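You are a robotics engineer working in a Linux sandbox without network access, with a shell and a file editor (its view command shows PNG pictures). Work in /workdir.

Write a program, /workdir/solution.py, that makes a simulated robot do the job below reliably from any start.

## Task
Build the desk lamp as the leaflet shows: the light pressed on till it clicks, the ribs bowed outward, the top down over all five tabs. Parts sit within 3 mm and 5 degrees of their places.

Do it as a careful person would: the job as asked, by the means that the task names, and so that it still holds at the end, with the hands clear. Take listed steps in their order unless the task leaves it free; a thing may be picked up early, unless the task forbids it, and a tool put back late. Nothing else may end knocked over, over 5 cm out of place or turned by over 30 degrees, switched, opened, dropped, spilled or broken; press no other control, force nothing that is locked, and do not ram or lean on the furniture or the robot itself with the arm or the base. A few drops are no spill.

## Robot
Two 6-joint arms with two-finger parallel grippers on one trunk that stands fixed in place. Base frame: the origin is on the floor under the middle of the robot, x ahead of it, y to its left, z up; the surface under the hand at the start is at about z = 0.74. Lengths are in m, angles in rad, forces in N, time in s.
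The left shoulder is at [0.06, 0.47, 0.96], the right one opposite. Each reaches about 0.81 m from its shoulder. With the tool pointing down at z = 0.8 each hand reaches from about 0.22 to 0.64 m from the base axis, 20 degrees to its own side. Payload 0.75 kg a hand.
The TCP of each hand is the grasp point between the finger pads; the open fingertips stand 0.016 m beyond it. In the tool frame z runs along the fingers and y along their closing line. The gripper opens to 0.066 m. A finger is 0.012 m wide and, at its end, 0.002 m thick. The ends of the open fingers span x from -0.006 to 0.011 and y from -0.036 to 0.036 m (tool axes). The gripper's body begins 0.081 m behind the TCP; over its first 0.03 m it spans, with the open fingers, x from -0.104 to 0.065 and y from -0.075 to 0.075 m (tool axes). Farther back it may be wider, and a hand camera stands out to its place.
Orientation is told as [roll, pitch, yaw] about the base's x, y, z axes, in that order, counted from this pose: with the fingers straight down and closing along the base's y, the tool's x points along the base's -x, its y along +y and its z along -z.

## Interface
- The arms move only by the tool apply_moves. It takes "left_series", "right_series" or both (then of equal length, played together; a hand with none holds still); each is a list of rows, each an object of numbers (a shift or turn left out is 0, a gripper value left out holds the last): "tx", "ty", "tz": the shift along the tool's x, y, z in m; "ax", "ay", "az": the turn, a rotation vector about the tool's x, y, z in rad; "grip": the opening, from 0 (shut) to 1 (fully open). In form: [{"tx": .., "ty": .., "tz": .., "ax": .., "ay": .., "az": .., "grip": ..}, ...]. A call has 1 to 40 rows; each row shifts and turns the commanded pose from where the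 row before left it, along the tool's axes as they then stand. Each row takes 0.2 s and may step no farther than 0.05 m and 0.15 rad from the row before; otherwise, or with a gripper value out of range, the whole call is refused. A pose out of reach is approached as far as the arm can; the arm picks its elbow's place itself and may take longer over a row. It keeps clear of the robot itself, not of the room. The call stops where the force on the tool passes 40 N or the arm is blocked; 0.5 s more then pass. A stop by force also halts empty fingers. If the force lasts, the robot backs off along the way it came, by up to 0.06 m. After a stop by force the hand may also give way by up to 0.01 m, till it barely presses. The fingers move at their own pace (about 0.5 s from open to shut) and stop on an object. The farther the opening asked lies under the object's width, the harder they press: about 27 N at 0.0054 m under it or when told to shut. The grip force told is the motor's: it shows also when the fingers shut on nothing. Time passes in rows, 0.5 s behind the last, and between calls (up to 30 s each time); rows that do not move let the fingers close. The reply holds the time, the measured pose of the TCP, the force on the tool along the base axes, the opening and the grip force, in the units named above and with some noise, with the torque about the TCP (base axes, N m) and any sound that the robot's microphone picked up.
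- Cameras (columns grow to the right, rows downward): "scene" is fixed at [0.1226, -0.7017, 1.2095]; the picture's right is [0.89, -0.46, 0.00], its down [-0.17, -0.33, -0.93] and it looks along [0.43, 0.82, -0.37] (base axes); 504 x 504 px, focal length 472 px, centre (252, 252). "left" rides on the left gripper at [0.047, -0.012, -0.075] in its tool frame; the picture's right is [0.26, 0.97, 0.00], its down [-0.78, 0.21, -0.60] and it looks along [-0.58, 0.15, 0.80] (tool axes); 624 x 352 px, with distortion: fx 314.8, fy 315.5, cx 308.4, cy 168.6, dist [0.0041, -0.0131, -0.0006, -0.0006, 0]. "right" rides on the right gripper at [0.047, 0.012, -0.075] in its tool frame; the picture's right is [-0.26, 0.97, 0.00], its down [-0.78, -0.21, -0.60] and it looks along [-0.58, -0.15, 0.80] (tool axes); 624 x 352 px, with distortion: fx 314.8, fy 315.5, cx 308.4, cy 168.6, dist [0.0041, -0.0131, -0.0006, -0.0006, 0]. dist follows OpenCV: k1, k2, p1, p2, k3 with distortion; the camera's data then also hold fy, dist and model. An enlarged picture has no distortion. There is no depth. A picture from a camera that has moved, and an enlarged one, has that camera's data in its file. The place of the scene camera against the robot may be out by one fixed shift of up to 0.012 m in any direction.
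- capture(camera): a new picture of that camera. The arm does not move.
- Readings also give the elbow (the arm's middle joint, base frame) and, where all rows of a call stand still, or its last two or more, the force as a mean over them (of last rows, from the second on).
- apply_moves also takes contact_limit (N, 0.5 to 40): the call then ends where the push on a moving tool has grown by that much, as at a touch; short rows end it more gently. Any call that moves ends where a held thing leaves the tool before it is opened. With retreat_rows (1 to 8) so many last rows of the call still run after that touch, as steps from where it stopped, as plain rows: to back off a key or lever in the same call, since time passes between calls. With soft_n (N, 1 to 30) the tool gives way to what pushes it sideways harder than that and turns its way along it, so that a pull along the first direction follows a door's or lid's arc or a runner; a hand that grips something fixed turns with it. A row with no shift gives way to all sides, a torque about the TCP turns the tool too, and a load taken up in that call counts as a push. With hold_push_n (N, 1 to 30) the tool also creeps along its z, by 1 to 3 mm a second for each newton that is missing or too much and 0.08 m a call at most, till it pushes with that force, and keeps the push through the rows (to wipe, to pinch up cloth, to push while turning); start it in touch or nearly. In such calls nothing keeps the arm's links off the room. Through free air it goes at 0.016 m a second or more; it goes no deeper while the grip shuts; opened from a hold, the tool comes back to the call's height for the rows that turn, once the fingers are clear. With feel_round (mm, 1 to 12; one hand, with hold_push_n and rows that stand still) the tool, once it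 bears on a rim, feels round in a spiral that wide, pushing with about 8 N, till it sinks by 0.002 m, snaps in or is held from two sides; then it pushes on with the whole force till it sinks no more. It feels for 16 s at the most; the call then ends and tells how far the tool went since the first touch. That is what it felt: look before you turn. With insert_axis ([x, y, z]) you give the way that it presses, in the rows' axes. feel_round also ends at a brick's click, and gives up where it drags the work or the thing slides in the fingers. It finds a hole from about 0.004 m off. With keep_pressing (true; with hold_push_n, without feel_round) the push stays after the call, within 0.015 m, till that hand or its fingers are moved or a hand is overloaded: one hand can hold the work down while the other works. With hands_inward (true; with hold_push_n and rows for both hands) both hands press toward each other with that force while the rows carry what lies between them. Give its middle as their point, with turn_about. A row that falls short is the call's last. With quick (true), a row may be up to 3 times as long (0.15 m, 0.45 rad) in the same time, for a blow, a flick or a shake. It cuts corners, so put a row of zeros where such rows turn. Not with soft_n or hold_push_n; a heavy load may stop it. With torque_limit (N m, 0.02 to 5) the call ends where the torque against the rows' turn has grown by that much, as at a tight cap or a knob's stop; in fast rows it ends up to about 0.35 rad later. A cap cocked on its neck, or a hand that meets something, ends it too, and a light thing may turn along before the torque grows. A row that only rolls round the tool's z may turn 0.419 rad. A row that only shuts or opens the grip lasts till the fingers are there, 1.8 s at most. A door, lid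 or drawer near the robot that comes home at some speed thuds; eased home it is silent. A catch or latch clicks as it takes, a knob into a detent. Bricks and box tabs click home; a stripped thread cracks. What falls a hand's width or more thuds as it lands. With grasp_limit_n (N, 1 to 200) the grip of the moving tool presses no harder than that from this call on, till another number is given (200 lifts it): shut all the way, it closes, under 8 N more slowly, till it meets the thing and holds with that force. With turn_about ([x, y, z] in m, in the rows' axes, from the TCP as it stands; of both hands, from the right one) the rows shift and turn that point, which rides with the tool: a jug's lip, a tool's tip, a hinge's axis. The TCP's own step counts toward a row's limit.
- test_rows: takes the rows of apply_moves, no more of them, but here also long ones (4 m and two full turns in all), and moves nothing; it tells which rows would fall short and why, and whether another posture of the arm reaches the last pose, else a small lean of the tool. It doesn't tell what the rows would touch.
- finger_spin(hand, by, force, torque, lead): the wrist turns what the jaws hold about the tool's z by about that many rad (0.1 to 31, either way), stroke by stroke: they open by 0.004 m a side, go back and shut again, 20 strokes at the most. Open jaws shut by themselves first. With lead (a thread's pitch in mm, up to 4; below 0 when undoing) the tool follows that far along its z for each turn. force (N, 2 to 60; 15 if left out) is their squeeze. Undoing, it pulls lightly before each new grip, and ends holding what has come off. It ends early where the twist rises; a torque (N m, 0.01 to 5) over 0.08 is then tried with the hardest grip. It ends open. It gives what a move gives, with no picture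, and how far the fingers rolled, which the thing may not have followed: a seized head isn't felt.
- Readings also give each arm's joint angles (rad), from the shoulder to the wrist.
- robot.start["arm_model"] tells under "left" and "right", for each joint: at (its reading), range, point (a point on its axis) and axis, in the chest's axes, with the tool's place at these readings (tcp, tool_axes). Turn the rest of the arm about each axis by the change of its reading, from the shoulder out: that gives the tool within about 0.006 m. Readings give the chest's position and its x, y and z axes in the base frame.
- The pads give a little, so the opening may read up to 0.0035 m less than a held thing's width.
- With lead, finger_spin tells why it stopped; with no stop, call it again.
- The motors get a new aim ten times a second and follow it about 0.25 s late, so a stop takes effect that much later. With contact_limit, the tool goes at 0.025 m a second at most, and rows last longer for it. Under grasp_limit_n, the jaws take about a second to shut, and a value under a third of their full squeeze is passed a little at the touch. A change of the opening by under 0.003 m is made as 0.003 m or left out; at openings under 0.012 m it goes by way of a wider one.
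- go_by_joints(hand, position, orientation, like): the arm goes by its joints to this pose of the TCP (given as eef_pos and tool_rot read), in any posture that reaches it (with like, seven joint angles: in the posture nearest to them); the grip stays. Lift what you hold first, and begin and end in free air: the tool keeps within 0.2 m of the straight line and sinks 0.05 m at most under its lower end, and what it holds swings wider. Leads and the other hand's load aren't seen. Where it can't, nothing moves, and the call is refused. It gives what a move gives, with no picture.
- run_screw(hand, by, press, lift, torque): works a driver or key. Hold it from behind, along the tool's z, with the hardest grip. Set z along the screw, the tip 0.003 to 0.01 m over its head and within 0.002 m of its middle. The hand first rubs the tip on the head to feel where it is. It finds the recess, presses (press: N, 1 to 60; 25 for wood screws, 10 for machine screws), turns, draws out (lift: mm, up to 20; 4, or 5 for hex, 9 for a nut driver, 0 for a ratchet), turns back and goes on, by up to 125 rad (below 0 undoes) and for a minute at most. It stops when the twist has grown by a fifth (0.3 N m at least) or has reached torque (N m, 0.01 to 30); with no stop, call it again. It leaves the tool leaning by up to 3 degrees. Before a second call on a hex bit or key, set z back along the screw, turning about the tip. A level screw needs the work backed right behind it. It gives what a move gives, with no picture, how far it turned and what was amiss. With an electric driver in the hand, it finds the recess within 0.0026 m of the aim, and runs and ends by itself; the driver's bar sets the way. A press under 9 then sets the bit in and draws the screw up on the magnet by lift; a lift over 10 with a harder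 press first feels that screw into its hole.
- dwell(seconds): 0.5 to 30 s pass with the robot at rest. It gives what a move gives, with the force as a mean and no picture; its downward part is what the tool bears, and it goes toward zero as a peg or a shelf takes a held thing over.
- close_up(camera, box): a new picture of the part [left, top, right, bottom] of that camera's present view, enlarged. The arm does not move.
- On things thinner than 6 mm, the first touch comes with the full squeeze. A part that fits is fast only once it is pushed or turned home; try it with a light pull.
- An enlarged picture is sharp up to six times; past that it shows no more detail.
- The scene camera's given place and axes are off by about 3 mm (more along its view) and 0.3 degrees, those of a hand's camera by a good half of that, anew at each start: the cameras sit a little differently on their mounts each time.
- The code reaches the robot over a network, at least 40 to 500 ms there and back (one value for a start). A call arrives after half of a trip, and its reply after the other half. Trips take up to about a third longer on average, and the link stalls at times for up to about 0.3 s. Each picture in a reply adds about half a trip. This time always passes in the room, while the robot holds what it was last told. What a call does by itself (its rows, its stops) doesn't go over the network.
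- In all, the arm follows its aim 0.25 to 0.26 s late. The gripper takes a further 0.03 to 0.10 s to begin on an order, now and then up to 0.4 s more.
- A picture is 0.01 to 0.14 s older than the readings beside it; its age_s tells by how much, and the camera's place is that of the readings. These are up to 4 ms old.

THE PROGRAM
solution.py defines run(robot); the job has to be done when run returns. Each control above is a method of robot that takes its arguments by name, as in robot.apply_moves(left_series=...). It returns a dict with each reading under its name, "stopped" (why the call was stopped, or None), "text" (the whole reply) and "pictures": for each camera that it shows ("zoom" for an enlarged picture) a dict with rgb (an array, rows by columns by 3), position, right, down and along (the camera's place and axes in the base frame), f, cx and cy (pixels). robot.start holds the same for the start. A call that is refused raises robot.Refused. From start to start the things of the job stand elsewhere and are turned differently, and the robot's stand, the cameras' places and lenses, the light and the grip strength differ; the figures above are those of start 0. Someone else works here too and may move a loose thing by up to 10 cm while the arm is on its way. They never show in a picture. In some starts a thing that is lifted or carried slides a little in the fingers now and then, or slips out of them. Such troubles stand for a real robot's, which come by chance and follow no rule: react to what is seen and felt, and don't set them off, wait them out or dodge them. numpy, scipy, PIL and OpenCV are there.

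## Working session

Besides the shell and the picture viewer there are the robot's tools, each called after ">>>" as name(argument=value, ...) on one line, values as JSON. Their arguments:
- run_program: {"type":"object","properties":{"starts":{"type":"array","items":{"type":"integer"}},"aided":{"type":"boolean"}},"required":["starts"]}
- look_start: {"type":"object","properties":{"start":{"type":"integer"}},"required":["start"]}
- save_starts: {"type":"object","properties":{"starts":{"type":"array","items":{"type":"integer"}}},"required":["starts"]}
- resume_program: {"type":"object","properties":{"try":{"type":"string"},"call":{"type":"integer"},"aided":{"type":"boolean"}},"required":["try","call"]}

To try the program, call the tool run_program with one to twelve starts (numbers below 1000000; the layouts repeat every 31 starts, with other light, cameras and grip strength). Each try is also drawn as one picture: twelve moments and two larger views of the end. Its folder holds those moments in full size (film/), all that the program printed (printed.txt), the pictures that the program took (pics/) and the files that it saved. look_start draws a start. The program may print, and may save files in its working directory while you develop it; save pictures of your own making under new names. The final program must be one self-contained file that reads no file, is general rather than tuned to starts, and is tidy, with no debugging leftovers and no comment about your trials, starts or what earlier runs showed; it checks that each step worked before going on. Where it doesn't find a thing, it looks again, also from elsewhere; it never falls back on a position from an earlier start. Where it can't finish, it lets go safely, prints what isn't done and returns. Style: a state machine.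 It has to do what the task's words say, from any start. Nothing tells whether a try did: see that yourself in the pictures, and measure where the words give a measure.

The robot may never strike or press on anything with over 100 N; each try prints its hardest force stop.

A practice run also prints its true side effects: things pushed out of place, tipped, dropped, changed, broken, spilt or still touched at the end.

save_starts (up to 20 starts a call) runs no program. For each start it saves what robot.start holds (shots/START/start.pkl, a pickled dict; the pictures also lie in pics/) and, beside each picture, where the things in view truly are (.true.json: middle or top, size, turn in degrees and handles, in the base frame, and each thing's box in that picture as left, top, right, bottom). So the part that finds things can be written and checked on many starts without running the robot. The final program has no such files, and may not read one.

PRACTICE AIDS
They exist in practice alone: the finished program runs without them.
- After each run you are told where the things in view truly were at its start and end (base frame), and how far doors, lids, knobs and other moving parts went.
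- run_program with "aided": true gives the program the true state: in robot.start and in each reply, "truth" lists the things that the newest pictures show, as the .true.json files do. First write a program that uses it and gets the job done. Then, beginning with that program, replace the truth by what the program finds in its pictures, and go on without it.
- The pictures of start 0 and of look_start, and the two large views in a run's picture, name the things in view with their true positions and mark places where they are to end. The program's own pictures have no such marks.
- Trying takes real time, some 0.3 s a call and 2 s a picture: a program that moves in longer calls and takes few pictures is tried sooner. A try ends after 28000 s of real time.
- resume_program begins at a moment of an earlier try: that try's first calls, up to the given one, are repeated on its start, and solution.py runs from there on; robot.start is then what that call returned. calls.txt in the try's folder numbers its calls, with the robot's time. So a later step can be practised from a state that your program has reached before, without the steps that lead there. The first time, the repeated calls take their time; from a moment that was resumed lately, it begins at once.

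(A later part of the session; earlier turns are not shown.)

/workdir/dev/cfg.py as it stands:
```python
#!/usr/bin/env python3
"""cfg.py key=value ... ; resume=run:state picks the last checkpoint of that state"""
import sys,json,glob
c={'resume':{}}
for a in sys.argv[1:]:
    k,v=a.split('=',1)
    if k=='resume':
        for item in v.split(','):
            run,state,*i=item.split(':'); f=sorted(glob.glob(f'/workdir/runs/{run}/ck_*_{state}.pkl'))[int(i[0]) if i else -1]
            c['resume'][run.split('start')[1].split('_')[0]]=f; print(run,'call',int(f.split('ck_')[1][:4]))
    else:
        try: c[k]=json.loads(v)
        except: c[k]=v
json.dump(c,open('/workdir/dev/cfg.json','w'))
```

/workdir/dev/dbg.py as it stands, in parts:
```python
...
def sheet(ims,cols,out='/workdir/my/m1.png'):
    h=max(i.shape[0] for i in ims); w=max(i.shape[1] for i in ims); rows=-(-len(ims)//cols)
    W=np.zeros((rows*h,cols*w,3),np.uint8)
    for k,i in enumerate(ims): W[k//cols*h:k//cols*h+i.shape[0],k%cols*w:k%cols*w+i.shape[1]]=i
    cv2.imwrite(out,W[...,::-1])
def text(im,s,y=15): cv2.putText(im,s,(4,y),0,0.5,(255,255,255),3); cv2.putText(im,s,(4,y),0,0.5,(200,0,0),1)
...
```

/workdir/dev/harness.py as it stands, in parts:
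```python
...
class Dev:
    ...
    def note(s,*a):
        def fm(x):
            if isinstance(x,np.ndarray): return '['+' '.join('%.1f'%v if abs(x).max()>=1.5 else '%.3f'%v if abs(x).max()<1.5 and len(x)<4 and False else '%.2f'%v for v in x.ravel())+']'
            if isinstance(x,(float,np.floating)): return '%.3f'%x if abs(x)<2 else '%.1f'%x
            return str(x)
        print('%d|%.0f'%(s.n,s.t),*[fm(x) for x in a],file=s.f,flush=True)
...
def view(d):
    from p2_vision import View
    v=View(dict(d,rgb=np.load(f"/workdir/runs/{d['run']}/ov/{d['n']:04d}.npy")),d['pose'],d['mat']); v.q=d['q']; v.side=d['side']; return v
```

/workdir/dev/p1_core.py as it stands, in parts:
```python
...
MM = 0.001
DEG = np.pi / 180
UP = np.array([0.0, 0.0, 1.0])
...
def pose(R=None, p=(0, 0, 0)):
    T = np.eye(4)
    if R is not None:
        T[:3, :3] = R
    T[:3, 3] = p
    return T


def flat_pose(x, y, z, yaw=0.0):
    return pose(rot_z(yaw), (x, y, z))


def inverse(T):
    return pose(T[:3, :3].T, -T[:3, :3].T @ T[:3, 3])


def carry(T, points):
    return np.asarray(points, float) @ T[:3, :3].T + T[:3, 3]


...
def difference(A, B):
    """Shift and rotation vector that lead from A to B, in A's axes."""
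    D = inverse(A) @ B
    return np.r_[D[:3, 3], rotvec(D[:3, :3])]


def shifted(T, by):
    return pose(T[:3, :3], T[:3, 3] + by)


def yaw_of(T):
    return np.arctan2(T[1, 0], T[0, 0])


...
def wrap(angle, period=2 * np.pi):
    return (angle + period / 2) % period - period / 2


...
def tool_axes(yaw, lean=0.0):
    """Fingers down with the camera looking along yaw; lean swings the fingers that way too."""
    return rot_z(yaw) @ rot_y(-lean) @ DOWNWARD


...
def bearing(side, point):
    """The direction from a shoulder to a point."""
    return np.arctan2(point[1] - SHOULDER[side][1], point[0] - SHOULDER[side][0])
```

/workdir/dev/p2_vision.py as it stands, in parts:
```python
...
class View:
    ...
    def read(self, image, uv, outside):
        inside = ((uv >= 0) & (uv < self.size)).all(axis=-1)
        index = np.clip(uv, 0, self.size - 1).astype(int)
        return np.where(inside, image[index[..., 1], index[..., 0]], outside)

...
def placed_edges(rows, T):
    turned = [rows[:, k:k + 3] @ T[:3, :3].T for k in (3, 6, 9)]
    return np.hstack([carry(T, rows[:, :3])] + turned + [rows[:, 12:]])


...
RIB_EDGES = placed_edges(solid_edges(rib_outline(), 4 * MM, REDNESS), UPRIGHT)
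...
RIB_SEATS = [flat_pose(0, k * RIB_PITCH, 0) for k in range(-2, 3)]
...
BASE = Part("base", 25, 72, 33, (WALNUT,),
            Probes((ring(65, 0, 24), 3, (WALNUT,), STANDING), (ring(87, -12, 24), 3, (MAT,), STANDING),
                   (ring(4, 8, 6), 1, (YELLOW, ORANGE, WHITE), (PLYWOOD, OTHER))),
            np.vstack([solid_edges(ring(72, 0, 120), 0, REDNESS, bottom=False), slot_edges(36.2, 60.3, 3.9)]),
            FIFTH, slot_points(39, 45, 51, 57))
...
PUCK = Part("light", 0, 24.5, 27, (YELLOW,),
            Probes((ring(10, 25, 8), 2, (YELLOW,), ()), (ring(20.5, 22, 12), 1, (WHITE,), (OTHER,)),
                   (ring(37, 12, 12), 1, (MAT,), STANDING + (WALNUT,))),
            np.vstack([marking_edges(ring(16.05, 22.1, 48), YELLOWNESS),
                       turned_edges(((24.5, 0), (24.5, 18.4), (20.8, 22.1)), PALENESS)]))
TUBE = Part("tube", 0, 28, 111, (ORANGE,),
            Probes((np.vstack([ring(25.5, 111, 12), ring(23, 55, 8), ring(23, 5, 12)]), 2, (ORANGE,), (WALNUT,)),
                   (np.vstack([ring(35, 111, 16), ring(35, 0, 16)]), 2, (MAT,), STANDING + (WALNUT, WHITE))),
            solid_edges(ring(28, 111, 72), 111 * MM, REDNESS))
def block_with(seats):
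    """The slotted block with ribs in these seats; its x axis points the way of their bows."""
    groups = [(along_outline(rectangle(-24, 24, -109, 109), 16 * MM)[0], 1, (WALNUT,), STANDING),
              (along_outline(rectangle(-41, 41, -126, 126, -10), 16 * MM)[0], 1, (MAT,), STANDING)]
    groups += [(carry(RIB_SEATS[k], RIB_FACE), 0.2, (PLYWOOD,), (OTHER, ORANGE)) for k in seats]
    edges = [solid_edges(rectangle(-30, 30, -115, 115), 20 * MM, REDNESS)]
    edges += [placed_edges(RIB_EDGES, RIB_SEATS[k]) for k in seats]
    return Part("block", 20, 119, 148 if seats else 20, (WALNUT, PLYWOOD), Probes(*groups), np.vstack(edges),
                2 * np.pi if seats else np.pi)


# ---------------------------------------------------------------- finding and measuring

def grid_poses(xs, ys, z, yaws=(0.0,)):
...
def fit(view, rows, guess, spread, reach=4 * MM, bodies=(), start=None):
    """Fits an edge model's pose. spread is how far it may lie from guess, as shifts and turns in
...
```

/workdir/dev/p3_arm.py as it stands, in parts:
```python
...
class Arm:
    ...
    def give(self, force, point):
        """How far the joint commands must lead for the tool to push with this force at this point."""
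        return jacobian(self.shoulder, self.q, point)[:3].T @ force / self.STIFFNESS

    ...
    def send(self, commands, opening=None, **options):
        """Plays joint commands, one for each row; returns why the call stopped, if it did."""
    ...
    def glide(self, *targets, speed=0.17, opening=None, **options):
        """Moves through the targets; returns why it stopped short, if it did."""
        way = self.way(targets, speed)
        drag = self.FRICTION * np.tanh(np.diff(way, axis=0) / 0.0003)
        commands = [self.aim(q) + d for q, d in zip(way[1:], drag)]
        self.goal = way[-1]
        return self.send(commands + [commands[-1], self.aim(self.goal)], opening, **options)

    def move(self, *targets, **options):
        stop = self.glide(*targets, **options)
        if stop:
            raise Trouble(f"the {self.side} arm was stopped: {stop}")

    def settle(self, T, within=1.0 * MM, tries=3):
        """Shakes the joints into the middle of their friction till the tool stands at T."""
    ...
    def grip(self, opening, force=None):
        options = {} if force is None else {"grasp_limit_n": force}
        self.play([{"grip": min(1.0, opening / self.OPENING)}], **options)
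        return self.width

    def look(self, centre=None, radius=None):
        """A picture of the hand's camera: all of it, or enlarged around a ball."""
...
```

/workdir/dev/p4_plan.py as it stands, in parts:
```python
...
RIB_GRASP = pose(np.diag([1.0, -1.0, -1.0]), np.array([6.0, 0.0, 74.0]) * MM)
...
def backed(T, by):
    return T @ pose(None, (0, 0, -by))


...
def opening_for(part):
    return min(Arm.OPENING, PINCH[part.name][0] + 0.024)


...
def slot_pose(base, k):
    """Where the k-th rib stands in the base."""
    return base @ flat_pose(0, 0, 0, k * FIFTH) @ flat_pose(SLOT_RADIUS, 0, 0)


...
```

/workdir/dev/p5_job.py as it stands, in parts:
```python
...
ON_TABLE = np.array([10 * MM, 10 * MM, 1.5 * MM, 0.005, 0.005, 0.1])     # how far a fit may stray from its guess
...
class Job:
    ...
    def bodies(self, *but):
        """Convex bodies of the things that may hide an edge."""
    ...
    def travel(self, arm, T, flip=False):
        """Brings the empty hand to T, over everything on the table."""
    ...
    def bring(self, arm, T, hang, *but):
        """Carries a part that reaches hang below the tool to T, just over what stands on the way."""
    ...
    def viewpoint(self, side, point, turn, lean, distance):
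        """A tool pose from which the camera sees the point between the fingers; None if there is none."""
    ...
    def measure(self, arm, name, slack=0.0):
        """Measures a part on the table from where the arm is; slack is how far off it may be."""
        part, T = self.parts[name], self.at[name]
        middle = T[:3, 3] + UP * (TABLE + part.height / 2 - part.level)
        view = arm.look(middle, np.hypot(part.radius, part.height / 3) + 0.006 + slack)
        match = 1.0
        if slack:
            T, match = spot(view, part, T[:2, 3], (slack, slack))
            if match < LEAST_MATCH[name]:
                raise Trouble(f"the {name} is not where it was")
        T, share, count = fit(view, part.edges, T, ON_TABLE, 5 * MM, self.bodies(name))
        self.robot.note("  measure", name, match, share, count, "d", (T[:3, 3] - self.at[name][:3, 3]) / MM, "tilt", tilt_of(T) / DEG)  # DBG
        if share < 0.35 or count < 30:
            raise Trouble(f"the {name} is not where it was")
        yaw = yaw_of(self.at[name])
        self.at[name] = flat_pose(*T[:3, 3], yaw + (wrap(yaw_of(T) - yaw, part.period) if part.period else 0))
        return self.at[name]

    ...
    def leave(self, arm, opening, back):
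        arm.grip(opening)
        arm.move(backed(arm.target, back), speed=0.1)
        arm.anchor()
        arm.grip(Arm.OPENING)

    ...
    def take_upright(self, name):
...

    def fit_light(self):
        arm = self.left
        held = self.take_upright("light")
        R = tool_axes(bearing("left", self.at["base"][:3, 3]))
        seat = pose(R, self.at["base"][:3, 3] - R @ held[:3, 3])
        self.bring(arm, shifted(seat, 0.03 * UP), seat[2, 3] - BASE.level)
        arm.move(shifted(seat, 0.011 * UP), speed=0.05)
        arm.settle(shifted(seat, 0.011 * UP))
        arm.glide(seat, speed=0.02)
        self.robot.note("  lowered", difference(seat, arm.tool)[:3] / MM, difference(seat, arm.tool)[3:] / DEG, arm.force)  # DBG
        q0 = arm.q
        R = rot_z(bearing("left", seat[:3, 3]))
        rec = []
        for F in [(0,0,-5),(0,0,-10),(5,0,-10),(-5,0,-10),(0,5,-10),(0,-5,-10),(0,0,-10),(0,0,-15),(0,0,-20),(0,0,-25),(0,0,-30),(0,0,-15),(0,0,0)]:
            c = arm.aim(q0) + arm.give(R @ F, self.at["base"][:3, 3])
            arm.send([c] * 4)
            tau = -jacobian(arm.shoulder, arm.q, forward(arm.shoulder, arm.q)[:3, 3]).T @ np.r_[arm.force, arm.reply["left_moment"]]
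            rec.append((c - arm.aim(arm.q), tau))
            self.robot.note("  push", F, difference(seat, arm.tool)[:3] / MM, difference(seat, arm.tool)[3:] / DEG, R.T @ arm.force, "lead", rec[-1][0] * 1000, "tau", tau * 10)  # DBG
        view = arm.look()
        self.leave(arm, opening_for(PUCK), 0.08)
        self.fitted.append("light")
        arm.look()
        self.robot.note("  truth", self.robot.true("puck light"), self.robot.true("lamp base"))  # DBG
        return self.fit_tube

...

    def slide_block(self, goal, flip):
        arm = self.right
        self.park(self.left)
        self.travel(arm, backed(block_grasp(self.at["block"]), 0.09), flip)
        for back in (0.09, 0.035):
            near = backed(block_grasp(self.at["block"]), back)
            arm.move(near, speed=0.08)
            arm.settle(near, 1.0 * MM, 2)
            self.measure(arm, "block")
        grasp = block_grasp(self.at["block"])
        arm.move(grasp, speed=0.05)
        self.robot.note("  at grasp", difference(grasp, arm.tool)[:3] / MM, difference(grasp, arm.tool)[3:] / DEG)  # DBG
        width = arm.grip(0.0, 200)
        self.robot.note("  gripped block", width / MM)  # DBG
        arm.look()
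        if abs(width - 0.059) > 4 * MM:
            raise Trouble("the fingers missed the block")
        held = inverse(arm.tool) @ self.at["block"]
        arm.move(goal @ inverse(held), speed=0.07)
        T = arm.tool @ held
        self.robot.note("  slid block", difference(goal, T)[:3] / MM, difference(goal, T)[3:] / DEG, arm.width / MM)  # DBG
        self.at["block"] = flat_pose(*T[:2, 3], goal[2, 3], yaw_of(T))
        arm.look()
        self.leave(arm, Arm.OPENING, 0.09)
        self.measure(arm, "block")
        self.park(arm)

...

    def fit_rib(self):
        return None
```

View /workdir/start0/pics/000_scene.png

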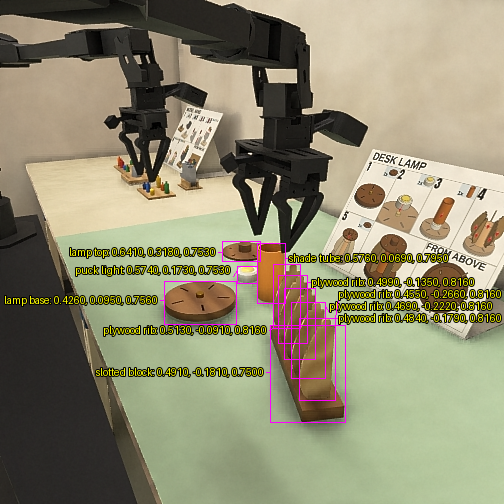

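```bash
cd /workdir/dev && python3 - <<'EOF'
import re
s=open('p2_vision.py').read()
s=s.replace('''    edges += [placed_edges(RIB_EDGES, RIB_SEATS[k]) for k in seats]
''','''    edges += [placed_edges(RIB_EDGES[RIB_EDGES[:, 2] > MM], RIB_SEATS[k]) for k in seats]
''')
s=s.replace('''# ---------------------------------------------------------------- finding and measuring
''','''def clear_of_ribs(rows, eye, seats):
    """Those of the block's edges that have no other rib before or behind them, as seen from eye."""
    for k in seats:
        y, sight = RIB_SEATS[k][1, 3], rows[:, :3] - eye
        x, _, z = (eye + sight * ((y - eye[1]) / sight[:, 1])[:, None]).T / MM
        rows = rows[(abs(x - 6) > 25) | (abs(z - 65) > 66) | (abs(rows[:, 1] - y) < 3 * MM)]
    return rows


# ---------------------------------------------------------------- finding and measuring
''')
open('p2_vision.py','w').write(s)
s=open('p5_job.py').read()
s=s.replace('''        T, share, count = fit(view, part.edges, T, ON_TABLE, 5 * MM, self.bodies(name))
''','''        edges = clear_of_ribs(part.edges, carry(inverse(T), view.pose[:3, 3]), self.seats if name == "block" else ())
        T, share, count = fit(view, edges, T, ON_TABLE, 5 * MM, self.bodies(name))
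''')
a=s.index('    def fit_light(self):'); b=s.index('    def slide_block(')
s=s[:a]+'''    def seat_for(self, held):
        """The tool pose at which the round part in the left hand sits on the middle of the base."""
        R = tool_axes(bearing("left", self.at["base"][:3, 3]))
        return pose(R, self.at["base"][:3, 3] - R @ held[:3, 3])

    def fit_light(self):
        arm = self.left
        seat = self.seat_for(self.take_upright("light"))
        self.bring(arm, shifted(seat, 0.03 * UP), seat[2, 3] - BASE.level)
        arm.move(shifted(seat, 0.011 * UP), speed=0.05)
        arm.settle(shifted(seat, 0.011 * UP))
        arm.glide(seat, speed=0.02)
        self.robot.note("  lowered", difference(seat, arm.tool)[:3] / MM, difference(seat, arm.tool)[3:] / DEG, arm.force)  # DBG
        rest = arm.aim(arm.q)
        for force in (8, 12, 16, 20):
            arm.send([rest + arm.give(-force * UP, self.at["base"][:3, 3])] * 3)
            self.robot.note("  push", force, difference(seat, arm.tool)[:3] / MM, difference(seat, arm.tool)[3:] / DEG, arm.force)  # DBG
            if "heard: snap" in arm.reply["text"]:
                break
        arm.goal = arm.q
        arm.send([arm.aim(arm.q)] * 2)
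        self.leave(arm, opening_for(PUCK), 0.08)
        self.fitted.append("light")
        return self.fit_tube

    def fit_tube(self):
        arm = self.left
        seat = self.seat_for(self.take_upright("tube"))
        self.bring(arm, shifted(seat, 0.045 * UP), seat[2, 3] - BASE.level + 0.02)
        arm.move(shifted(seat, 0.028 * UP), speed=0.05)
        arm.settle(shifted(seat, 0.028 * UP))
        arm.glide(shifted(seat, -0.004 * UP), speed=0.03)
        self.robot.note("  lowered", difference(seat, arm.tool)[:3] / MM, difference(seat, arm.tool)[3:] / DEG, arm.width / MM)  # DBG
        self.leave(arm, opening_for(TUBE), 0.08)
        self.fitted.append("tube")
        return self.bring_block

'''+s[b:]
open('p5_job.py','w').write(s)
EOF
./cfg.py; cat ../solution.py
```

```text
import sys; sys.path.insert(0,'/workdir/dev')
import harness, p5_job
def run(robot): harness.main(robot,p5_job.Job)
```

>>> run_program(starts=[0,5,19,12], aided=true)

```text
start 0: the program ran to its end; ended at 86 s after 54 calls; force stops 0; side effects: none; picture: runs/026_start0/film.png
truly, at the start (base frame, m): lamp base middle [0.426, 0.095, 0.756], turned -87.0 degrees; shade tube middle [0.576, 0.069, 0.795], turned -148.0 degrees; plywood rib middle [0.513, -0.091, 0.816], turned 161.0 degrees; plywood rib middle [0.499, -0.135, 0.816], turned 161.0 degrees; plywood rib middle [0.484, -0.179, 0.816], turned 161.0 degrees; plywood rib middle [0.469, -0.222, 0.816], turned 161.0 degrees; plywood rib middle [0.455, -0.266, 0.816], turned 161.0 degrees; lamp top middle [0.641, 0.318, 0.753], turned 76.0 degrees; puck light middle [0.574, 0.173, 0.753], turned 45.0 degrees; slotted block middle [0.491, -0.181, 0.75], turned -109.0 degrees
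truly, at the end (base frame, m): lamp base middle [0.419, 0.151, 0.756], turned -95.0 degrees; shade tube middle [0.576, 0.069, 0.795], turned -148.0 degrees; plywood rib middle [0.513, -0.091, 0.816], turned 161.0 degrees; plywood rib middle [0.499, -0.135, 0.816], turned 161.0 degrees; plywood rib middle [0.484, -0.179, 0.816], turned 161.0 degrees; plywood rib middle [0.469, -0.222, 0.816], turned 161.0 degrees; plywood rib middle [0.455, -0.266, 0.816], turned 161.0 degrees; lamp top middle [0.641, 0.318, 0.753], turned 76.0 degrees; puck light middle [0.574, 0.173, 0.753], turned 45.0 degrees; slotted block middle [0.491, -0.181, 0.75], turned -109.0 degrees
CRASH Trouble('the left arm was stopped: stopped in row 10 (left hand): the held thing left the tool; the commanded pose is now the measured one')

start 5: the program ran to its end; ended at 255 s after 142 calls; force stops 0; side effects: none; picture: runs/026_start5/film.png
truly, at the start (base frame, m): lamp base middle [0.579, 0.13, 0.756], turned -130.0 degrees; shade tube middle [0.413, 0.049, 0.795], turned -73.0 degrees; plywood rib middle [0.3, -0.053, 0.816], turned -146.0 degrees; plywood rib middle [0.325, -0.091, 0.816], turned -146.0 degrees; plywood rib middle [0.351, -0.129, 0.816], turned -146.0 degrees; plywood rib middle [0.377, -0.167, 0.816], turned -146.0 degrees; plywood rib middle [0.403, -0.206, 0.816], turned -146.0 degrees; lamp top middle [0.457, 0.501, 0.753], turned -91.0 degrees; puck light middle [0.328, 0.219, 0.753], turned 13.0 degrees; slotted block middle [0.357, -0.126, 0.75], turned -56.0 degrees
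truly, at the end (base frame, m): lamp base middle [0.443, 0.27, 0.756], turned -136.0 degrees; shade tube middle [0.443, 0.269, 0.82], turned -50.0 degrees; plywood rib middle [0.293, 0.171, 0.816], turned -146.0 degrees; plywood rib middle [0.319, 0.133, 0.816], turned -146.0 degrees; plywood rib middle [0.345, 0.095, 0.816], turned -146.0 degrees; plywood rib middle [0.371, 0.057, 0.816], turned -146.0 degrees; plywood rib middle [0.397, 0.019, 0.816], turned -146.0 degrees; lamp top middle [0.457, 0.501, 0.753], turned -91.0 degrees; puck light middle [0.444, 0.269, 0.786], turned 13.0 degrees

start 19: the program ran to its end; ended at 88 s after 54 calls; force stops 0; side effects: lamp base is still touched; picture: runs/026_start19/film.png
truly, at the start (base frame, m): lamp base middle [0.564, 0.117, 0.756], turned 93.0 degrees; shade tube middle [0.383, -0.035, 0.795], turned 88.0 degrees; plywood rib middle [0.424, -0.116, 0.816], turned 144.0 degrees; plywood rib middle [0.397, -0.153, 0.816], turned 144.0 degrees; plywood rib middle [0.37, -0.19, 0.816], turned 144.0 degrees; plywood rib middle [0.343, -0.227, 0.816], turned 144.0 degrees; plywood rib middle [0.316, -0.265, 0.816], turned 144.0 degrees; lamp top middle [0.447, 0.367, 0.753], turned 58.0 degrees; puck light middle [0.594, 0.311, 0.753], turned 105.0 degrees; slotted block middle [0.375, -0.194, 0.75], turned -126.0 degrees
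truly, at the end (base frame, m): lamp base middle [0.398, 0.215, 0.756], turned 86.0 degrees; shade tube middle [0.383, -0.035, 0.795], turned 88.0 degrees; plywood rib middle [0.424, -0.116, 0.816], turned 144.0 degrees; plywood rib middle [0.397, -0.153, 0.816], turned 144.0 degrees; plywood rib middle [0.37, -0.19, 0.816], turned 144.0 degrees; plywood rib middle [0.343, -0.227, 0.816], turned 144.0 degrees; plywood rib middle [0.316, -0.265, 0.816], turned 144.0 degrees; lamp top middle [0.447, 0.367, 0.753], turned 58.0 degrees; puck light middle [0.594, 0.311, 0.753], turned 105.0 degrees; slotted block middle [0.375, -0.194, 0.75], turned -126.0 degrees; leaflet middle [0.757, 0.005, 0.873], turned -91.0 degrees
CRASH Trouble('the left arm was stopped: stopped in row 21 (left hand): the held thing left the tool; the commanded pose is now the measured one')

start 12: the program ran to its end; ended at 303 s after 178 calls; force stops 0; side effects: none; picture: runs/026_start12/film.png
truly, at the start (base frame, m): lamp base middle [0.325, 0.133, 0.756], turned -176.0 degrees; shade tube middle [0.561, 0.191, 0.795], turned -163.0 degrees; plywood rib middle [0.501, 0.036, 0.816], turned 164.0 degrees; plywood rib middle [0.488, -0.009, 0.816], turned 164.0 degrees; plywood rib middle [0.475, -0.053, 0.816], turned 164.0 degrees; plywood rib middle [0.462, -0.097, 0.816], turned 164.0 degrees; plywood rib middle [0.449, -0.141, 0.816], turned 164.0 degrees; lamp top middle [0.673, 0.46, 0.753], turned -41.0 degrees; puck light middle [0.398, 0.263, 0.753], turned -61.0 degrees; slotted block middle [0.482, -0.055, 0.75], turned -106.0 degrees
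truly, at the end (base frame, m): lamp base middle [0.429, 0.29, 0.756], turned -177.0 degrees; shade tube middle [0.429, 0.289, 0.82], turned -160.0 degrees; plywood rib middle [0.411, 0.169, 0.816], turned 163.0 degrees; plywood rib middle [0.397, 0.125, 0.816], turned 163.0 degrees; plywood rib middle [0.383, 0.081, 0.816], turned 162.0 degrees; plywood rib middle [0.37, 0.037, 0.816], turned 162.0 degrees; plywood rib middle [0.356, -0.007, 0.816], turned 162.0 degrees; lamp top middle [0.56, 0.464, 0.753], turned -42.0 degrees; puck light middle [0.429, 0.29, 0.778], turned -107.0 degrees
```

```bash
cd /workdir && for s in 0 19; do tail -22 runs/026_start$s/notes.txt | cut -c1-200 | grep -v '^  '; done; for s in 5 12; do echo; grep -A100 fit_light runs/026_start$s/notes.txt | cut -c1-160; done
```

```text
42|57 == slide_base real 101
46|71   measure base 1.000 0.975 230 d [-0.02 -0.15 0.12] tilt 0.122
48|77    settle left [1.14 -1.07 0.76] [-0.06 0.21 0.20] trim [0.0 0.1 -1.6 0.0 0.0 0.0]
49|79    settle left [0.30 -0.63 0.24] [-0.03 0.07 -0.00] trim [0.0 0.0 -1.8 0.0 0.0 0.0]
50|79   measure base 1.000 0.919 79 d [-1.45 1.28 -0.73] tilt 0.044
51|81   at grasp [1.25 -0.93 0.39] [-0.00 0.11 -0.00]
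52|82   gripped base 15.5 27.1
53|82   measure base 1.000 0.947 72 d [-0.51 -0.07 0.08] tilt 0.118
53|82   in hand base [2.2 -0.1 16.2]
54|86   >> stopped in row 10 (left hand): the held thing left the tool; the commanded pose is now the measured one | 
Traceback (most recent call last):
p1_core.Trouble: the left arm was stopped: stopped in row 10 (left hand): the held thing left the tool; the commanded pose is now the measured one
42|56 == slide_base real 102
46|71   measure base 1.000 0.968 213 d [-0.33 -0.07 0.19] tilt 0.067
48|77    settle left [-1.8 -0.2 -1.4] [0.12 -0.05 0.00] trim [0.0 -0.9 5.0 0.0 0.0 0.0]
49|79    settle left [-1.17 -0.19 -0.90] [-0.01 -0.01 0.13] trim [0.0 -1.8 8.8 0.0 0.0 0.0]
50|79   measure base 1.000 0.957 135 d [0.6 2.2 0.1] tilt 0.187
51|81   at grasp [0.57 -0.12 -1.38] [0.08 0.01 0.03]
52|82   gripped base 15.4 28.7
53|82   measure base 1.000 0.850 91 d [-0.37 -0.01 0.12] tilt 0.207
53|82   in hand base [2.0 1.2 19.2]
54|88   >> stopped in row 21 (left hand): the held thing left the tool; the commanded pose is now the measured one | 
Traceback (most recent call last):
p1_core.Trouble: the left arm was stopped: stopped in row 21 (left hand): the held thing left the tool; the commanded pose is now the measured one

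77|132 == fit_light real 213
81|140   measure light 1.000 0.771 74 d [-0.5 2.4 -0.6] tilt 0.036
83|146    settle left [-0.72 0.64 -0.34] [0.13 -0.22 0.04] trim [0.0 0.6 -1.6 0.0 0.0 0.0]
84|146   measure light 1.000 0.844 81 d [-0.0 1.9 0.8] tilt 0.095
85|149   at grasp [2.0 1.0 1.8] [-0.19 0.47 0.07]
86|150   gripped light 47.4 32.8
87|150   measure light 1.000 0.651 56 d [-0.55 1.19 0.29] tilt 0.182
87|150   in hand light [2.1 -0.2 19.8]
90|158    settle left [0.8 1.0 1.6] [0.02 0.10 -0.09] trim [0.0 -0.4 -3.1 0.0 0.0 0.0]
91|160    settle left [-0.29 -0.26 0.49] [0.03 0.02 -0.06] trim [0.0 -1.4 -2.3 0.0 0.0 0.0]
92|163   lowered [-3.7 0.4 -9.1] [-0.08 -0.86 -0.05] [-1.8 1.6 7.1]
93|164   push 8 [-3.7 0.4 -9.2] [0.01 -0.82 -0.11] [-0.7 0.2 5.9]
94|166   push 12 [-3.8 0.4 -9.1] [-0.03 -0.81 -0.08] [-1.5 1.0 14.7]
95|167   push 16 [-4.1 0.4 -9.0] [0.01 -0.51 -0.09] [-1.7 1.6 19.2]
96|168   push 20 [-5.2 0.2 -8.1] [0.01 -0.86 -0.13] [0.3 0.2 21.0]
100|174 == fit_tube real 288
104|180   measure tube 0.359 0.965 139 d [-1.5 2.0 0.0] tilt 0.238
106|186    settle left [-1.14 -0.40 1.02] [0.03 -0.31 0.12] trim [0.0 -1.9 -3.1 0.0 0.0 0.0]
107|186   measure tube 1.000 0.973 108 d [-0.27 1.00 -0.11] tilt 0.095
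108|189   at grasp [-0.15 0.04 -1.40] [-0.17 -0.14 0.21]
109|190   gripped tube 55.4 9.9
110|190   measure tube 1.000 0.885 108 d [-0.61 -0.07 0.12] tilt 0.161
110|190   in hand tube [4.5 -0.2 105.1]
113|201    settle left [-0.17 -0.24 0.09] [0.03 -0.13 -0.03] trim [0.0 -1.5 -3.8 0.0 0.0 0.0]
114|204   lowered [-1.4 -0.0 2.1] [-0.09 -0.29 -0.04] 55.4
117|208 == bring_block real 351
121|214   measure block 0.778 0.501 289 d [1.1 0.6 1.9] tilt 0.685
125|224    settle right [-0.3 1.1 1.6] [-0.29 0.37 -0.14] trim [0.0 1.4 -2.8 0.0 0.0 0.0]
126|227    settle right [-0.33 -0.59 0.94] [-0.09 0.50 -0.05] trim [0.0 2.4 -3.0 0.0 0.0 0.0]
127|227   measure block 1.000 0.712 79 d [0.9 2.0 -2.0] tilt 0.661
129|232    settle right [2.8 -0.1 0.7] [-0.01 0.43 0.12] trim [0.0 0.3 -2.0 0.0 0.0 0.0]
130|234    settle right [2.2 0.9 1.0] [-0.19 0.16 0.05] trim [0.0 -1.7 -1.9 0.0 0.0 0.0]
131|234   measure block 1.000 0.821 87 d [-0.52 -0.41 0.44] tilt 0.717
132|237   at grasp [2.2 0.4 -0.1] [0.10 0.12 0.13]
133|239   gripped block 59.7
135|244   slid block [-0.6 3.2 1.6] [0.25 0.05 0.23] 59.7
140|249   measure block 1.000 0.800 96 d [0.61 0.04 1.08] tilt 0.263
142|255 == fit_rib real 434

83|138 == fit_light real 236
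87|146   measure light 1.000 0.833 80 d [-1.0 2.5 0.4] tilt 0.063
89|151    settle left [2.1 1.1 1.5] [-0.31 0.45 0.13] trim [0.0 -2.4 -0.1 0.0 0.0 0.0]
90|154    settle left [1.7 2.3 2.3] [-0.46 0.39 -0.07] trim [0.0 -3.1 -3.1 0.0 0.0 0.0]
91|154   measure light 1.000 0.979 94 d [0.4 -1.0 1.8] tilt 0.164
92|156   at grasp [-1.0 -0.6 -2.7] [0.29 -0.05 -0.11]
93|158   gripped light 47.5 33.0
94|158   measure light 1.000 0.807 71 d [0.38 -0.99 0.47] tilt 0.072
94|158   in hand light [3.8 -0.7 24.5]
97|167    settle left [-0.98 0.71 -0.46] [-0.07 -0.11 0.11] trim [0.0 -3.3 -1.7 0.0 0.0 0.0]
98|169    settle left [0.49 0.73 0.43] [-0.06 0.06 0.16] trim [0.0 -3.4 -2.5 0.0 0.0 0.0]
99|171   lowered [-0.9 0.9 -4.9] [-0.09 -0.33 0.15] [-4.6 2.6 6.7]
100|173   push 8 [-1.0 0.8 -4.7] [-0.09 -0.33 0.15] [-1.6 0.6 9.6]
101|174   push 12 [-0.9 0.8 -4.4] [-0.06 -0.30 0.13] [-0.5 0.3 11.6]
102|175   >> None | heard: snap
102|175   push 16 [-0.90 0.68 -0.05] [-0.07 -0.23 0.17] [1.1 -0.5 11.8]
106|181 == fit_tube real 316
106|181   shift tube left [530.0 200.0 740.0] 0 0.300
110|186   measure tube 0.750 0.729 105 d [-2.2 3.8 1.0] tilt 0.251
112|191    settle left [0.15 0.56 -1.37] [-0.05 0.03 0.12] trim [0.0 -1.8 -3.0 0.0 0.0 0.0]
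113|191   measure tube 1.000 0.957 88 d [0.4 0.9 1.6] tilt 0.531
114|194   at grasp [-2.8 0.5 -1.5] [-0.23 -0.40 0.03]
115|196   gripped tube 55.4 10.7
116|196   measure tube 1.000 0.990 95 d [0.49 0.45 -0.07] tilt 0.505
116|196   in hand tube [32.7 -0.5 102.7]
118|201   put tube [-2.2 1.1 -1.4] 55.4
125|211   measure tube 0.562 0.729 105 d [1.6 -0.6 0.5] tilt 0.111
127|216    settle left [-0.73 -0.04 -1.38] [-0.03 0.02 0.12] trim [0.0 -3.1 1.7 0.0 0.0 0.0]
128|216   measure tube 1.000 0.983 118 d [0.1 0.4 2.3] tilt 0.357
129|219   at grasp [1.7 0.2 -1.0] [-0.11 0.19 0.16]
130|221   gripped tube 55.4 9.8
131|221   measure tube 1.000 0.968 121 d [0.11 -0.90 0.33] tilt 0.408
131|221   in hand tube [1.7 -0.5 105.2]
134|229    settle left [0.38 -0.51 0.89] [-0.17 0.14 -0.00] trim [0.0 -3.9 1.3 0.0 0.0 0.0]
135|232   lowered [-0.79 0.09 -0.27] [-0.09 -0.33 0.03] 55.4
138|236 == bring_block real 412
138|236   shift top left [555.0 475.0 746.0] 0 0.300
142|241   measure top 1.000 0.891 180 d [-4.8 6.3 2.8] tilt 0.193
144|247    settle left [-3.0 -0.4 -2.4] [0.05 -0.56 0.02] trim [0.0 -2.4 3.0 0.0 0.0 0.0]
145|249    settle left [0.99 -0.73 -0.88] [0.16 0.33 -0.00] trim [0.0 -1.5 2.8 0.0 0.0 0.0]
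146|249   measure top 1.000 0.901 109 d [1.39 0.82 0.53] tilt 0.384
147|251   at grasp [-0.24 -1.17 0.25] [0.22 -0.04 0.07]
148|253   gripped top 32.2 32.7
149|253   measure top 1.000 0.802 73 d [0.23 -0.93 0.02] tilt 0.562
149|253   in hand top [4.8 -0.6 21.2]
151|259   put top [-0.6 -2.7 -1.7] 32.2
158|269   measure block 0.787 0.676 365 d [-1.9 3.7 2.6] tilt 0.577
162|278    settle right [1.8 -0.2 0.8] [-0.24 0.35 0.05] trim [0.0 -2.2 1.8 0.0 0.0 0.0]
163|280    settle right [0.77 -0.98 0.31] [0.08 0.10 -0.21] trim [0.0 -3.5 2.9 0.0 0.0 0.0]
164|280   measure block 1.000 0.773 92 d [4.4 -5.6 0.2] tilt 0.503
166|285    settle right [0.03 0.03 -0.32] [-0.03 0.10 -0.31] trim [0.0 -2.9 3.0 0.0 0.0 0.0]
167|285   measure block 1.000 0.809 93 d [-1.23 -0.81 0.92] tilt 0.545
168|288   at grasp [1.5 -1.9 -0.8] [0.43 0.39 -0.16]
169|289   gripped block 59.4
171|293   slid block [-6.3 0.4 1.6] [-0.01 0.27 -0.71] 59.4
176|298   measure block 1.000 0.733 85 d [-0.55 -0.25 -0.35] tilt 0.758
178|303 == fit_rib real 527
```

```bash
cd /workdir/dev && python3 - <<'EOF'
s=open('p5_job.py').read()
a=s.index('    def fit_rib(self):')
s=s[:a]+'''    def measure_rib(self, arm, guess, spread, reach=3 * MM, below=False):
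        view = arm.look(carry(guess, (0.006, 0, 0.045)), 0.06)
        rows = RIB_EDGES if below else RIB_EDGES[RIB_EDGES[:, 2] > MM]
        T, share, count = fit(view, rows, guess, spread, reach)
        self.robot.note("  rib", share, count, difference(guess, T)[:3] / MM, difference(guess, T)[3:] / DEG)  # DBG
        return T

    def take_rib(self):
        arm, seat = self.left, self.seats[-1]
        rib = self.at["block"] @ RIB_SEATS[seat]
        self.travel(arm, backed(rib @ RIB_GRASP, 0.15))
        rib = self.measure(arm, "block", 0.02) @ RIB_SEATS[seat]
        near = backed(rib @ RIB_GRASP, 0.082)
        arm.move(near, opening=0.022)
        arm.settle(near, 1.5 * MM, 2)
        rib = self.measure(arm, "block") @ RIB_SEATS[seat]
        grasp = rib @ RIB_GRASP
        arm.move(grasp, speed=0.06)
        arm.settle(grasp, 1.0 * MM, 2)
        spread = np.array([2 * MM, 2 * MM, 1.5 * MM, 0.02, 0.01, 0.02])
        rib = self.measure_rib(arm, rib, spread)
        self.robot.note("  before", difference(RIB_GRASP, inverse(rib) @ arm.tool) * 1000)  # DBG
        width = arm.grip(0.0, 200)
        self.robot.note("  gripped rib", width / MM, arm.force)  # DBG
        rib = self.measure_rib(arm, rib, spread)
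        held = inverse(arm.tool) @ rib
        self.robot.note("  held", difference(inverse(RIB_GRASP), held) * 1000)  # DBG
        arm.move(shifted(arm.target, 0.03 * UP), speed=0.03)
        self.seats.remove(seat)
        self.parts["block"] = block_with(self.seats)
        self.measure_rib(arm, arm.tool @ held, spread, below=True)
        return held

    def fit_rib(self):
        arm = self.left
        self.held = self.take_rib()
        return self.set_rib

    def set_rib(self):
        arm, held = self.left, self.held
        k = next(k for k in range(5) if k not in self.slots)
        slot = slot_pose(self.at["base"], k)
        spread = np.array([2 * MM, 2 * MM, 1.5 * MM, 0.02, 0.01, 0.02])
        over = slot @ flat_pose(0.008, 0, 0.035) @ inverse(held)
        self.bring(arm, over, RIB_TAB + RIB_GRASP[2, 3] + 0.005)
        self.measure_rib(arm, arm.tool @ held, spread, below=True)
        T = slot @ flat_pose(0.0, 0, RIB_TAB + 0.003) @ inverse(held)
        arm.move(T, speed=0.05)
        arm.settle(T)
        self.measure_rib(arm, arm.tool @ held, spread, below=True)
        arm.look()
        arm.look(slot[:3, 3], 0.02)
        return self.insert_rib

    def insert_rib(self):
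        return None
'''
open('p5_job.py','w').write(s)
EOF
./cfg.py resume=026_start5:fit_rib,026_start12:fit_rib
```

```text
026_start5 call 142
026_start12 call 178
```

>>> resume_program(try="026_start12", call=178, aided=true)

```text
start 12: the program ran to its end; ended at 308 s after 3 calls; force stops 0; side effects: none; picture: runs/027_start12/film.png
truly, at the start (base frame, m): lamp base middle [0.325, 0.133, 0.756], turned -176.0 degrees; shade tube middle [0.561, 0.191, 0.795], turned -163.0 degrees; plywood rib middle [0.501, 0.036, 0.816], turned 164.0 degrees; plywood rib middle [0.488, -0.009, 0.816], turned 164.0 degrees; plywood rib middle [0.475, -0.053, 0.816], turned 164.0 degrees; plywood rib middle [0.462, -0.097, 0.816], turned 164.0 degrees; plywood rib middle [0.449, -0.141, 0.816], turned 164.0 degrees; lamp top middle [0.673, 0.46, 0.753], turned -41.0 degrees; puck light middle [0.398, 0.263, 0.753], turned -61.0 degrees; slotted block middle [0.482, -0.055, 0.75], turned -106.0 degrees
truly, at the end (base frame, m): lamp base middle [0.429, 0.29, 0.756], turned -177.0 degrees; shade tube middle [0.429, 0.289, 0.82], turned -160.0 degrees; plywood rib middle [0.411, 0.169, 0.816], turned 163.0 degrees; plywood rib middle [0.397, 0.125, 0.816], turned 163.0 degrees; plywood rib middle [0.383, 0.081, 0.816], turned 162.0 degrees; plywood rib middle [0.37, 0.037, 0.816], turned 162.0 degrees; plywood rib middle [0.356, -0.007, 0.816], turned 162.0 degrees; lamp top middle [0.56, 0.464, 0.753], turned -42.0 degrees; puck light middle [0.429, 0.29, 0.778], turned -107.0 degrees; slotted block middle [0.39, 0.079, 0.75], turned -107.0 degrees; leaflet middle [0.751, 0.02, 0.873], turned -82.0 degrees
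CRASH Trouble('the block is not where it was')
```

```bash
cd /workdir && cat runs/027_start12/notes.txt | cut -c1-200; ls runs/027_start12/ov; python3 -c "
import cv2,numpy as np,glob
f=sorted(glob.glob('runs/027_start12/ov/*.jpg'))[-1]; cv2.imwrite('my/m1.png',cv2.imread(f))"
```

```text
178|303 resumed (np.float64(0.004241905438238931), '/workdir/runs/026_start12/ck_0178_fit_rib.pkl') /workdir/runs/027_start12
178|303 == fit_rib real 0
181|307   measure block 0.613 0.224 100 d [0.2 9.6 0.3] tilt 0.417
Traceback (most recent call last):
  File "/workdir/dev/harness.py", line 62, in main
    else: job.run(getattr(job,cfg.get('state') or name))
          ~~~~~~~^^^^^^^^^^^^^^^^^^^^^^^^^^^^^^^^^^^^^^^
  File "/workdir/dev/p5_job.py", line 35, in run
    state = state()
  File "/workdir/dev/p5_job.py", line 364, in fit_rib
    self.held = self.take_rib()
                ~~~~~~~~~~~~~^^
  File "/workdir/dev/p5_job.py", line 340, in take_rib
    rib = self.measure(arm, "block", 0.02) @ RIB_SEATS[seat]
          ~~~~~~~~~~~~^^^^^^^^^^^^^^^^^^^^
  File "/workdir/dev/p5_job.py", line 147, in measure
    raise Trouble(f"the {name} is not where it was")
p1_core.Trouble: the block is not where it was
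0181.jpg
0181.npy
```

View /workdir/my/m1.png

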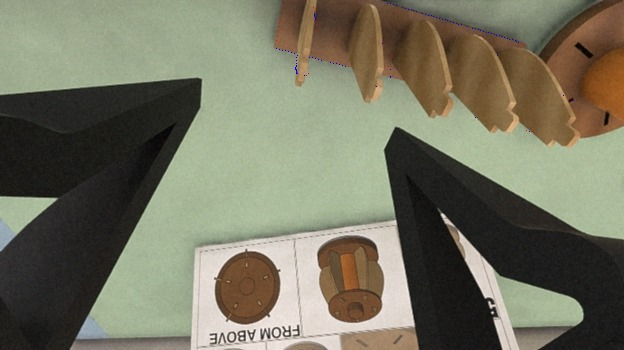

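```bash
cd /workdir/dev && python3 - <<'EOF'
s=open('p5_job.py').read()
s=s.replace('''        self.travel(arm, backed(rib @ RIB_GRASP, 0.15))
        rib = self.measure(arm, "block", 0.02) @ RIB_SEATS[seat]
        near = backed(rib @ RIB_GRASP, 0.082)
        arm.move(near, opening=0.022)
        arm.settle(near, 1.5 * MM, 2)
        rib = self.measure(arm, "block") @ RIB_SEATS[seat]
''','''        middle = carry(self.at["block"], (0, 0.6 * RIB_SEATS[seat][1, 3], 0.04))
        self.travel(arm, self.viewpoint("left", middle, wrap(yaw_of(rib) + np.pi - bearing("left", middle)), -0.2, 0.3))
        rib = self.measure(arm, "block", 0.02) @ RIB_SEATS[seat]
        near = backed(rib @ RIB_GRASP, 0.082)
        arm.move(near, opening=0.022)
        arm.settle(near, 1.5 * MM, 2)
        rib = self.measure_rib(arm, rib, np.array([4 * MM, 4 * MM, 1.5 * MM, 0.02, 0.01, 0.02]), 5 * MM)
''')
open('p5_job.py','w').write(s)
EOF
cat > /workdir/my/ov.py <<'EOF'
import sys,glob,cv2,numpy as np
sys.path.insert(0,'/workdir/dev'); import dbg
run=sys.argv[1]; cols=int(sys.argv[2]); fs=sorted(glob.glob(f'/workdir/runs/{run}/ov/*.jpg'))
sel=sys.argv[3:]
if len(sel)==1 and sel[0].startswith('-'): fs=fs[int(sel[0]):]
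elif sel: fs=[f'/workdir/runs/{run}/ov/{int(x):04d}.jpg' for x in sel]
ims=[]
for f in fs:
    im=cv2.imread(f)[...,::-1].copy(); dbg.text(im,f[-8:-4]); ims.append(im)
dbg.sheet(ims,cols)
EOF
```

```text
(no output)
```

>>> resume_program(try="026_start12", call=178, aided=true)

```text
start 12: the program ran to its end; ended at 341 s after 22 calls; force stops 0; side effects: lamp rib4 is still touched; picture: runs/028_start12/film.png
truly, at the start (base frame, m): lamp base middle [0.325, 0.133, 0.756], turned -176.0 degrees; shade tube middle [0.561, 0.191, 0.795], turned -163.0 degrees; plywood rib middle [0.501, 0.036, 0.816], turned 164.0 degrees; plywood rib middle [0.488, -0.009, 0.816], turned 164.0 degrees; plywood rib middle [0.475, -0.053, 0.816], turned 164.0 degrees; plywood rib middle [0.462, -0.097, 0.816], turned 164.0 degrees; plywood rib middle [0.449, -0.141, 0.816], turned 164.0 degrees; lamp top middle [0.673, 0.46, 0.753], turned -41.0 degrees; puck light middle [0.398, 0.263, 0.753], turned -61.0 degrees; slotted block middle [0.482, -0.055, 0.75], turned -106.0 degrees
truly, at the end (base frame, m): lamp base middle [0.429, 0.29, 0.756], turned -177.0 degrees; shade tube middle [0.429, 0.289, 0.82], turned -161.0 degrees; plywood rib middle [0.411, 0.17, 0.816], turned 162.0 degrees; plywood rib middle [0.397, 0.126, 0.816], turned 162.0 degrees; plywood rib middle [0.383, 0.083, 0.816], turned 162.0 degrees; plywood rib middle [0.369, 0.039, 0.816], turned 162.0 degrees; plywood rib middle [0.48, 0.307, 0.837], turned 21.0 degrees; lamp top middle [0.56, 0.464, 0.753], turned -42.0 degrees; slotted block middle [0.39, 0.081, 0.75], turned -108.0 degrees; leaflet middle [0.751, 0.02, 0.873], turned -82.0 degrees
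```

```bash
cd /workdir && cat runs/028_start12/notes.txt | cut -c1-200; python3 my/ov.py 028_start12 3
```

```text
178|303 resumed (np.float64(0.004241905438238931), '/workdir/runs/026_start12/ck_0178_fit_rib.pkl') /workdir/runs/028_start12
178|303 == fit_rib real 0
180|305   measure block 0.713 0.637 300 d [-2.3 8.6 2.9] tilt 0.740
182|310    settle left [1.13 0.48 -1.12] [-0.08 0.13 0.16] trim [0.00 0.48 1.07 0.00 0.00 0.00]
183|310   rib 0.652 58 [1.12 0.23 -0.18] [-0.30 -0.24 -0.08]
185|316    settle left [0.04 1.32 0.05] [-0.24 0.15 0.04] trim [0.00 0.34 1.26 0.00 0.00 0.00]
186|318    settle left [-0.1 0.5 -1.7] [-0.13 0.12 0.06] trim [0.0 0.5 3.9 0.0 0.0 0.0]
187|318   rib 0.706 60 [-0.74 0.85 -0.97] [-0.04 -0.18 -0.10]
187|318   before [0.4 1.3 -2.9 -2.5 -1.7 0.2]
188|319   gripped rib 2.9 [-1.5 2.7 0.0]
189|319   rib 0.714 35 [-0.21 -0.63 0.46] [-0.06 -0.17 0.14]
189|319   held [-0.4 0.7 -2.6 1.2 -4.6 2.7]
191|322   rib 0.616 45 [0.02 -1.20 0.39] [-0.38 -0.23 -0.10]
191|322 == set_rib real 33
193|331   rib 0.337 28 [3.9 -1.6 -0.5] [-0.48 0.13 0.87]
195|335    settle left [-1.7 -2.5 2.7] [0.29 -0.37 -0.05] trim [0.00 0.15 -0.76 0.00 0.00 0.00]
196|338    settle left [-0.30 -1.42 1.40] [0.16 -0.10 -0.10] trim [0.0 -0.2 -2.8 0.0 0.0 0.0]
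197|340    settle left [0.38 -0.26 1.32] [-0.16 0.14 -0.12] trim [0.0 -0.4 -5.1 0.0 0.0 0.0]
198|340   rib 0.461 35 [-1.1 -2.2 -0.2] [-0.24 -0.14 0.23]
200|340 == insert_rib real 71
```

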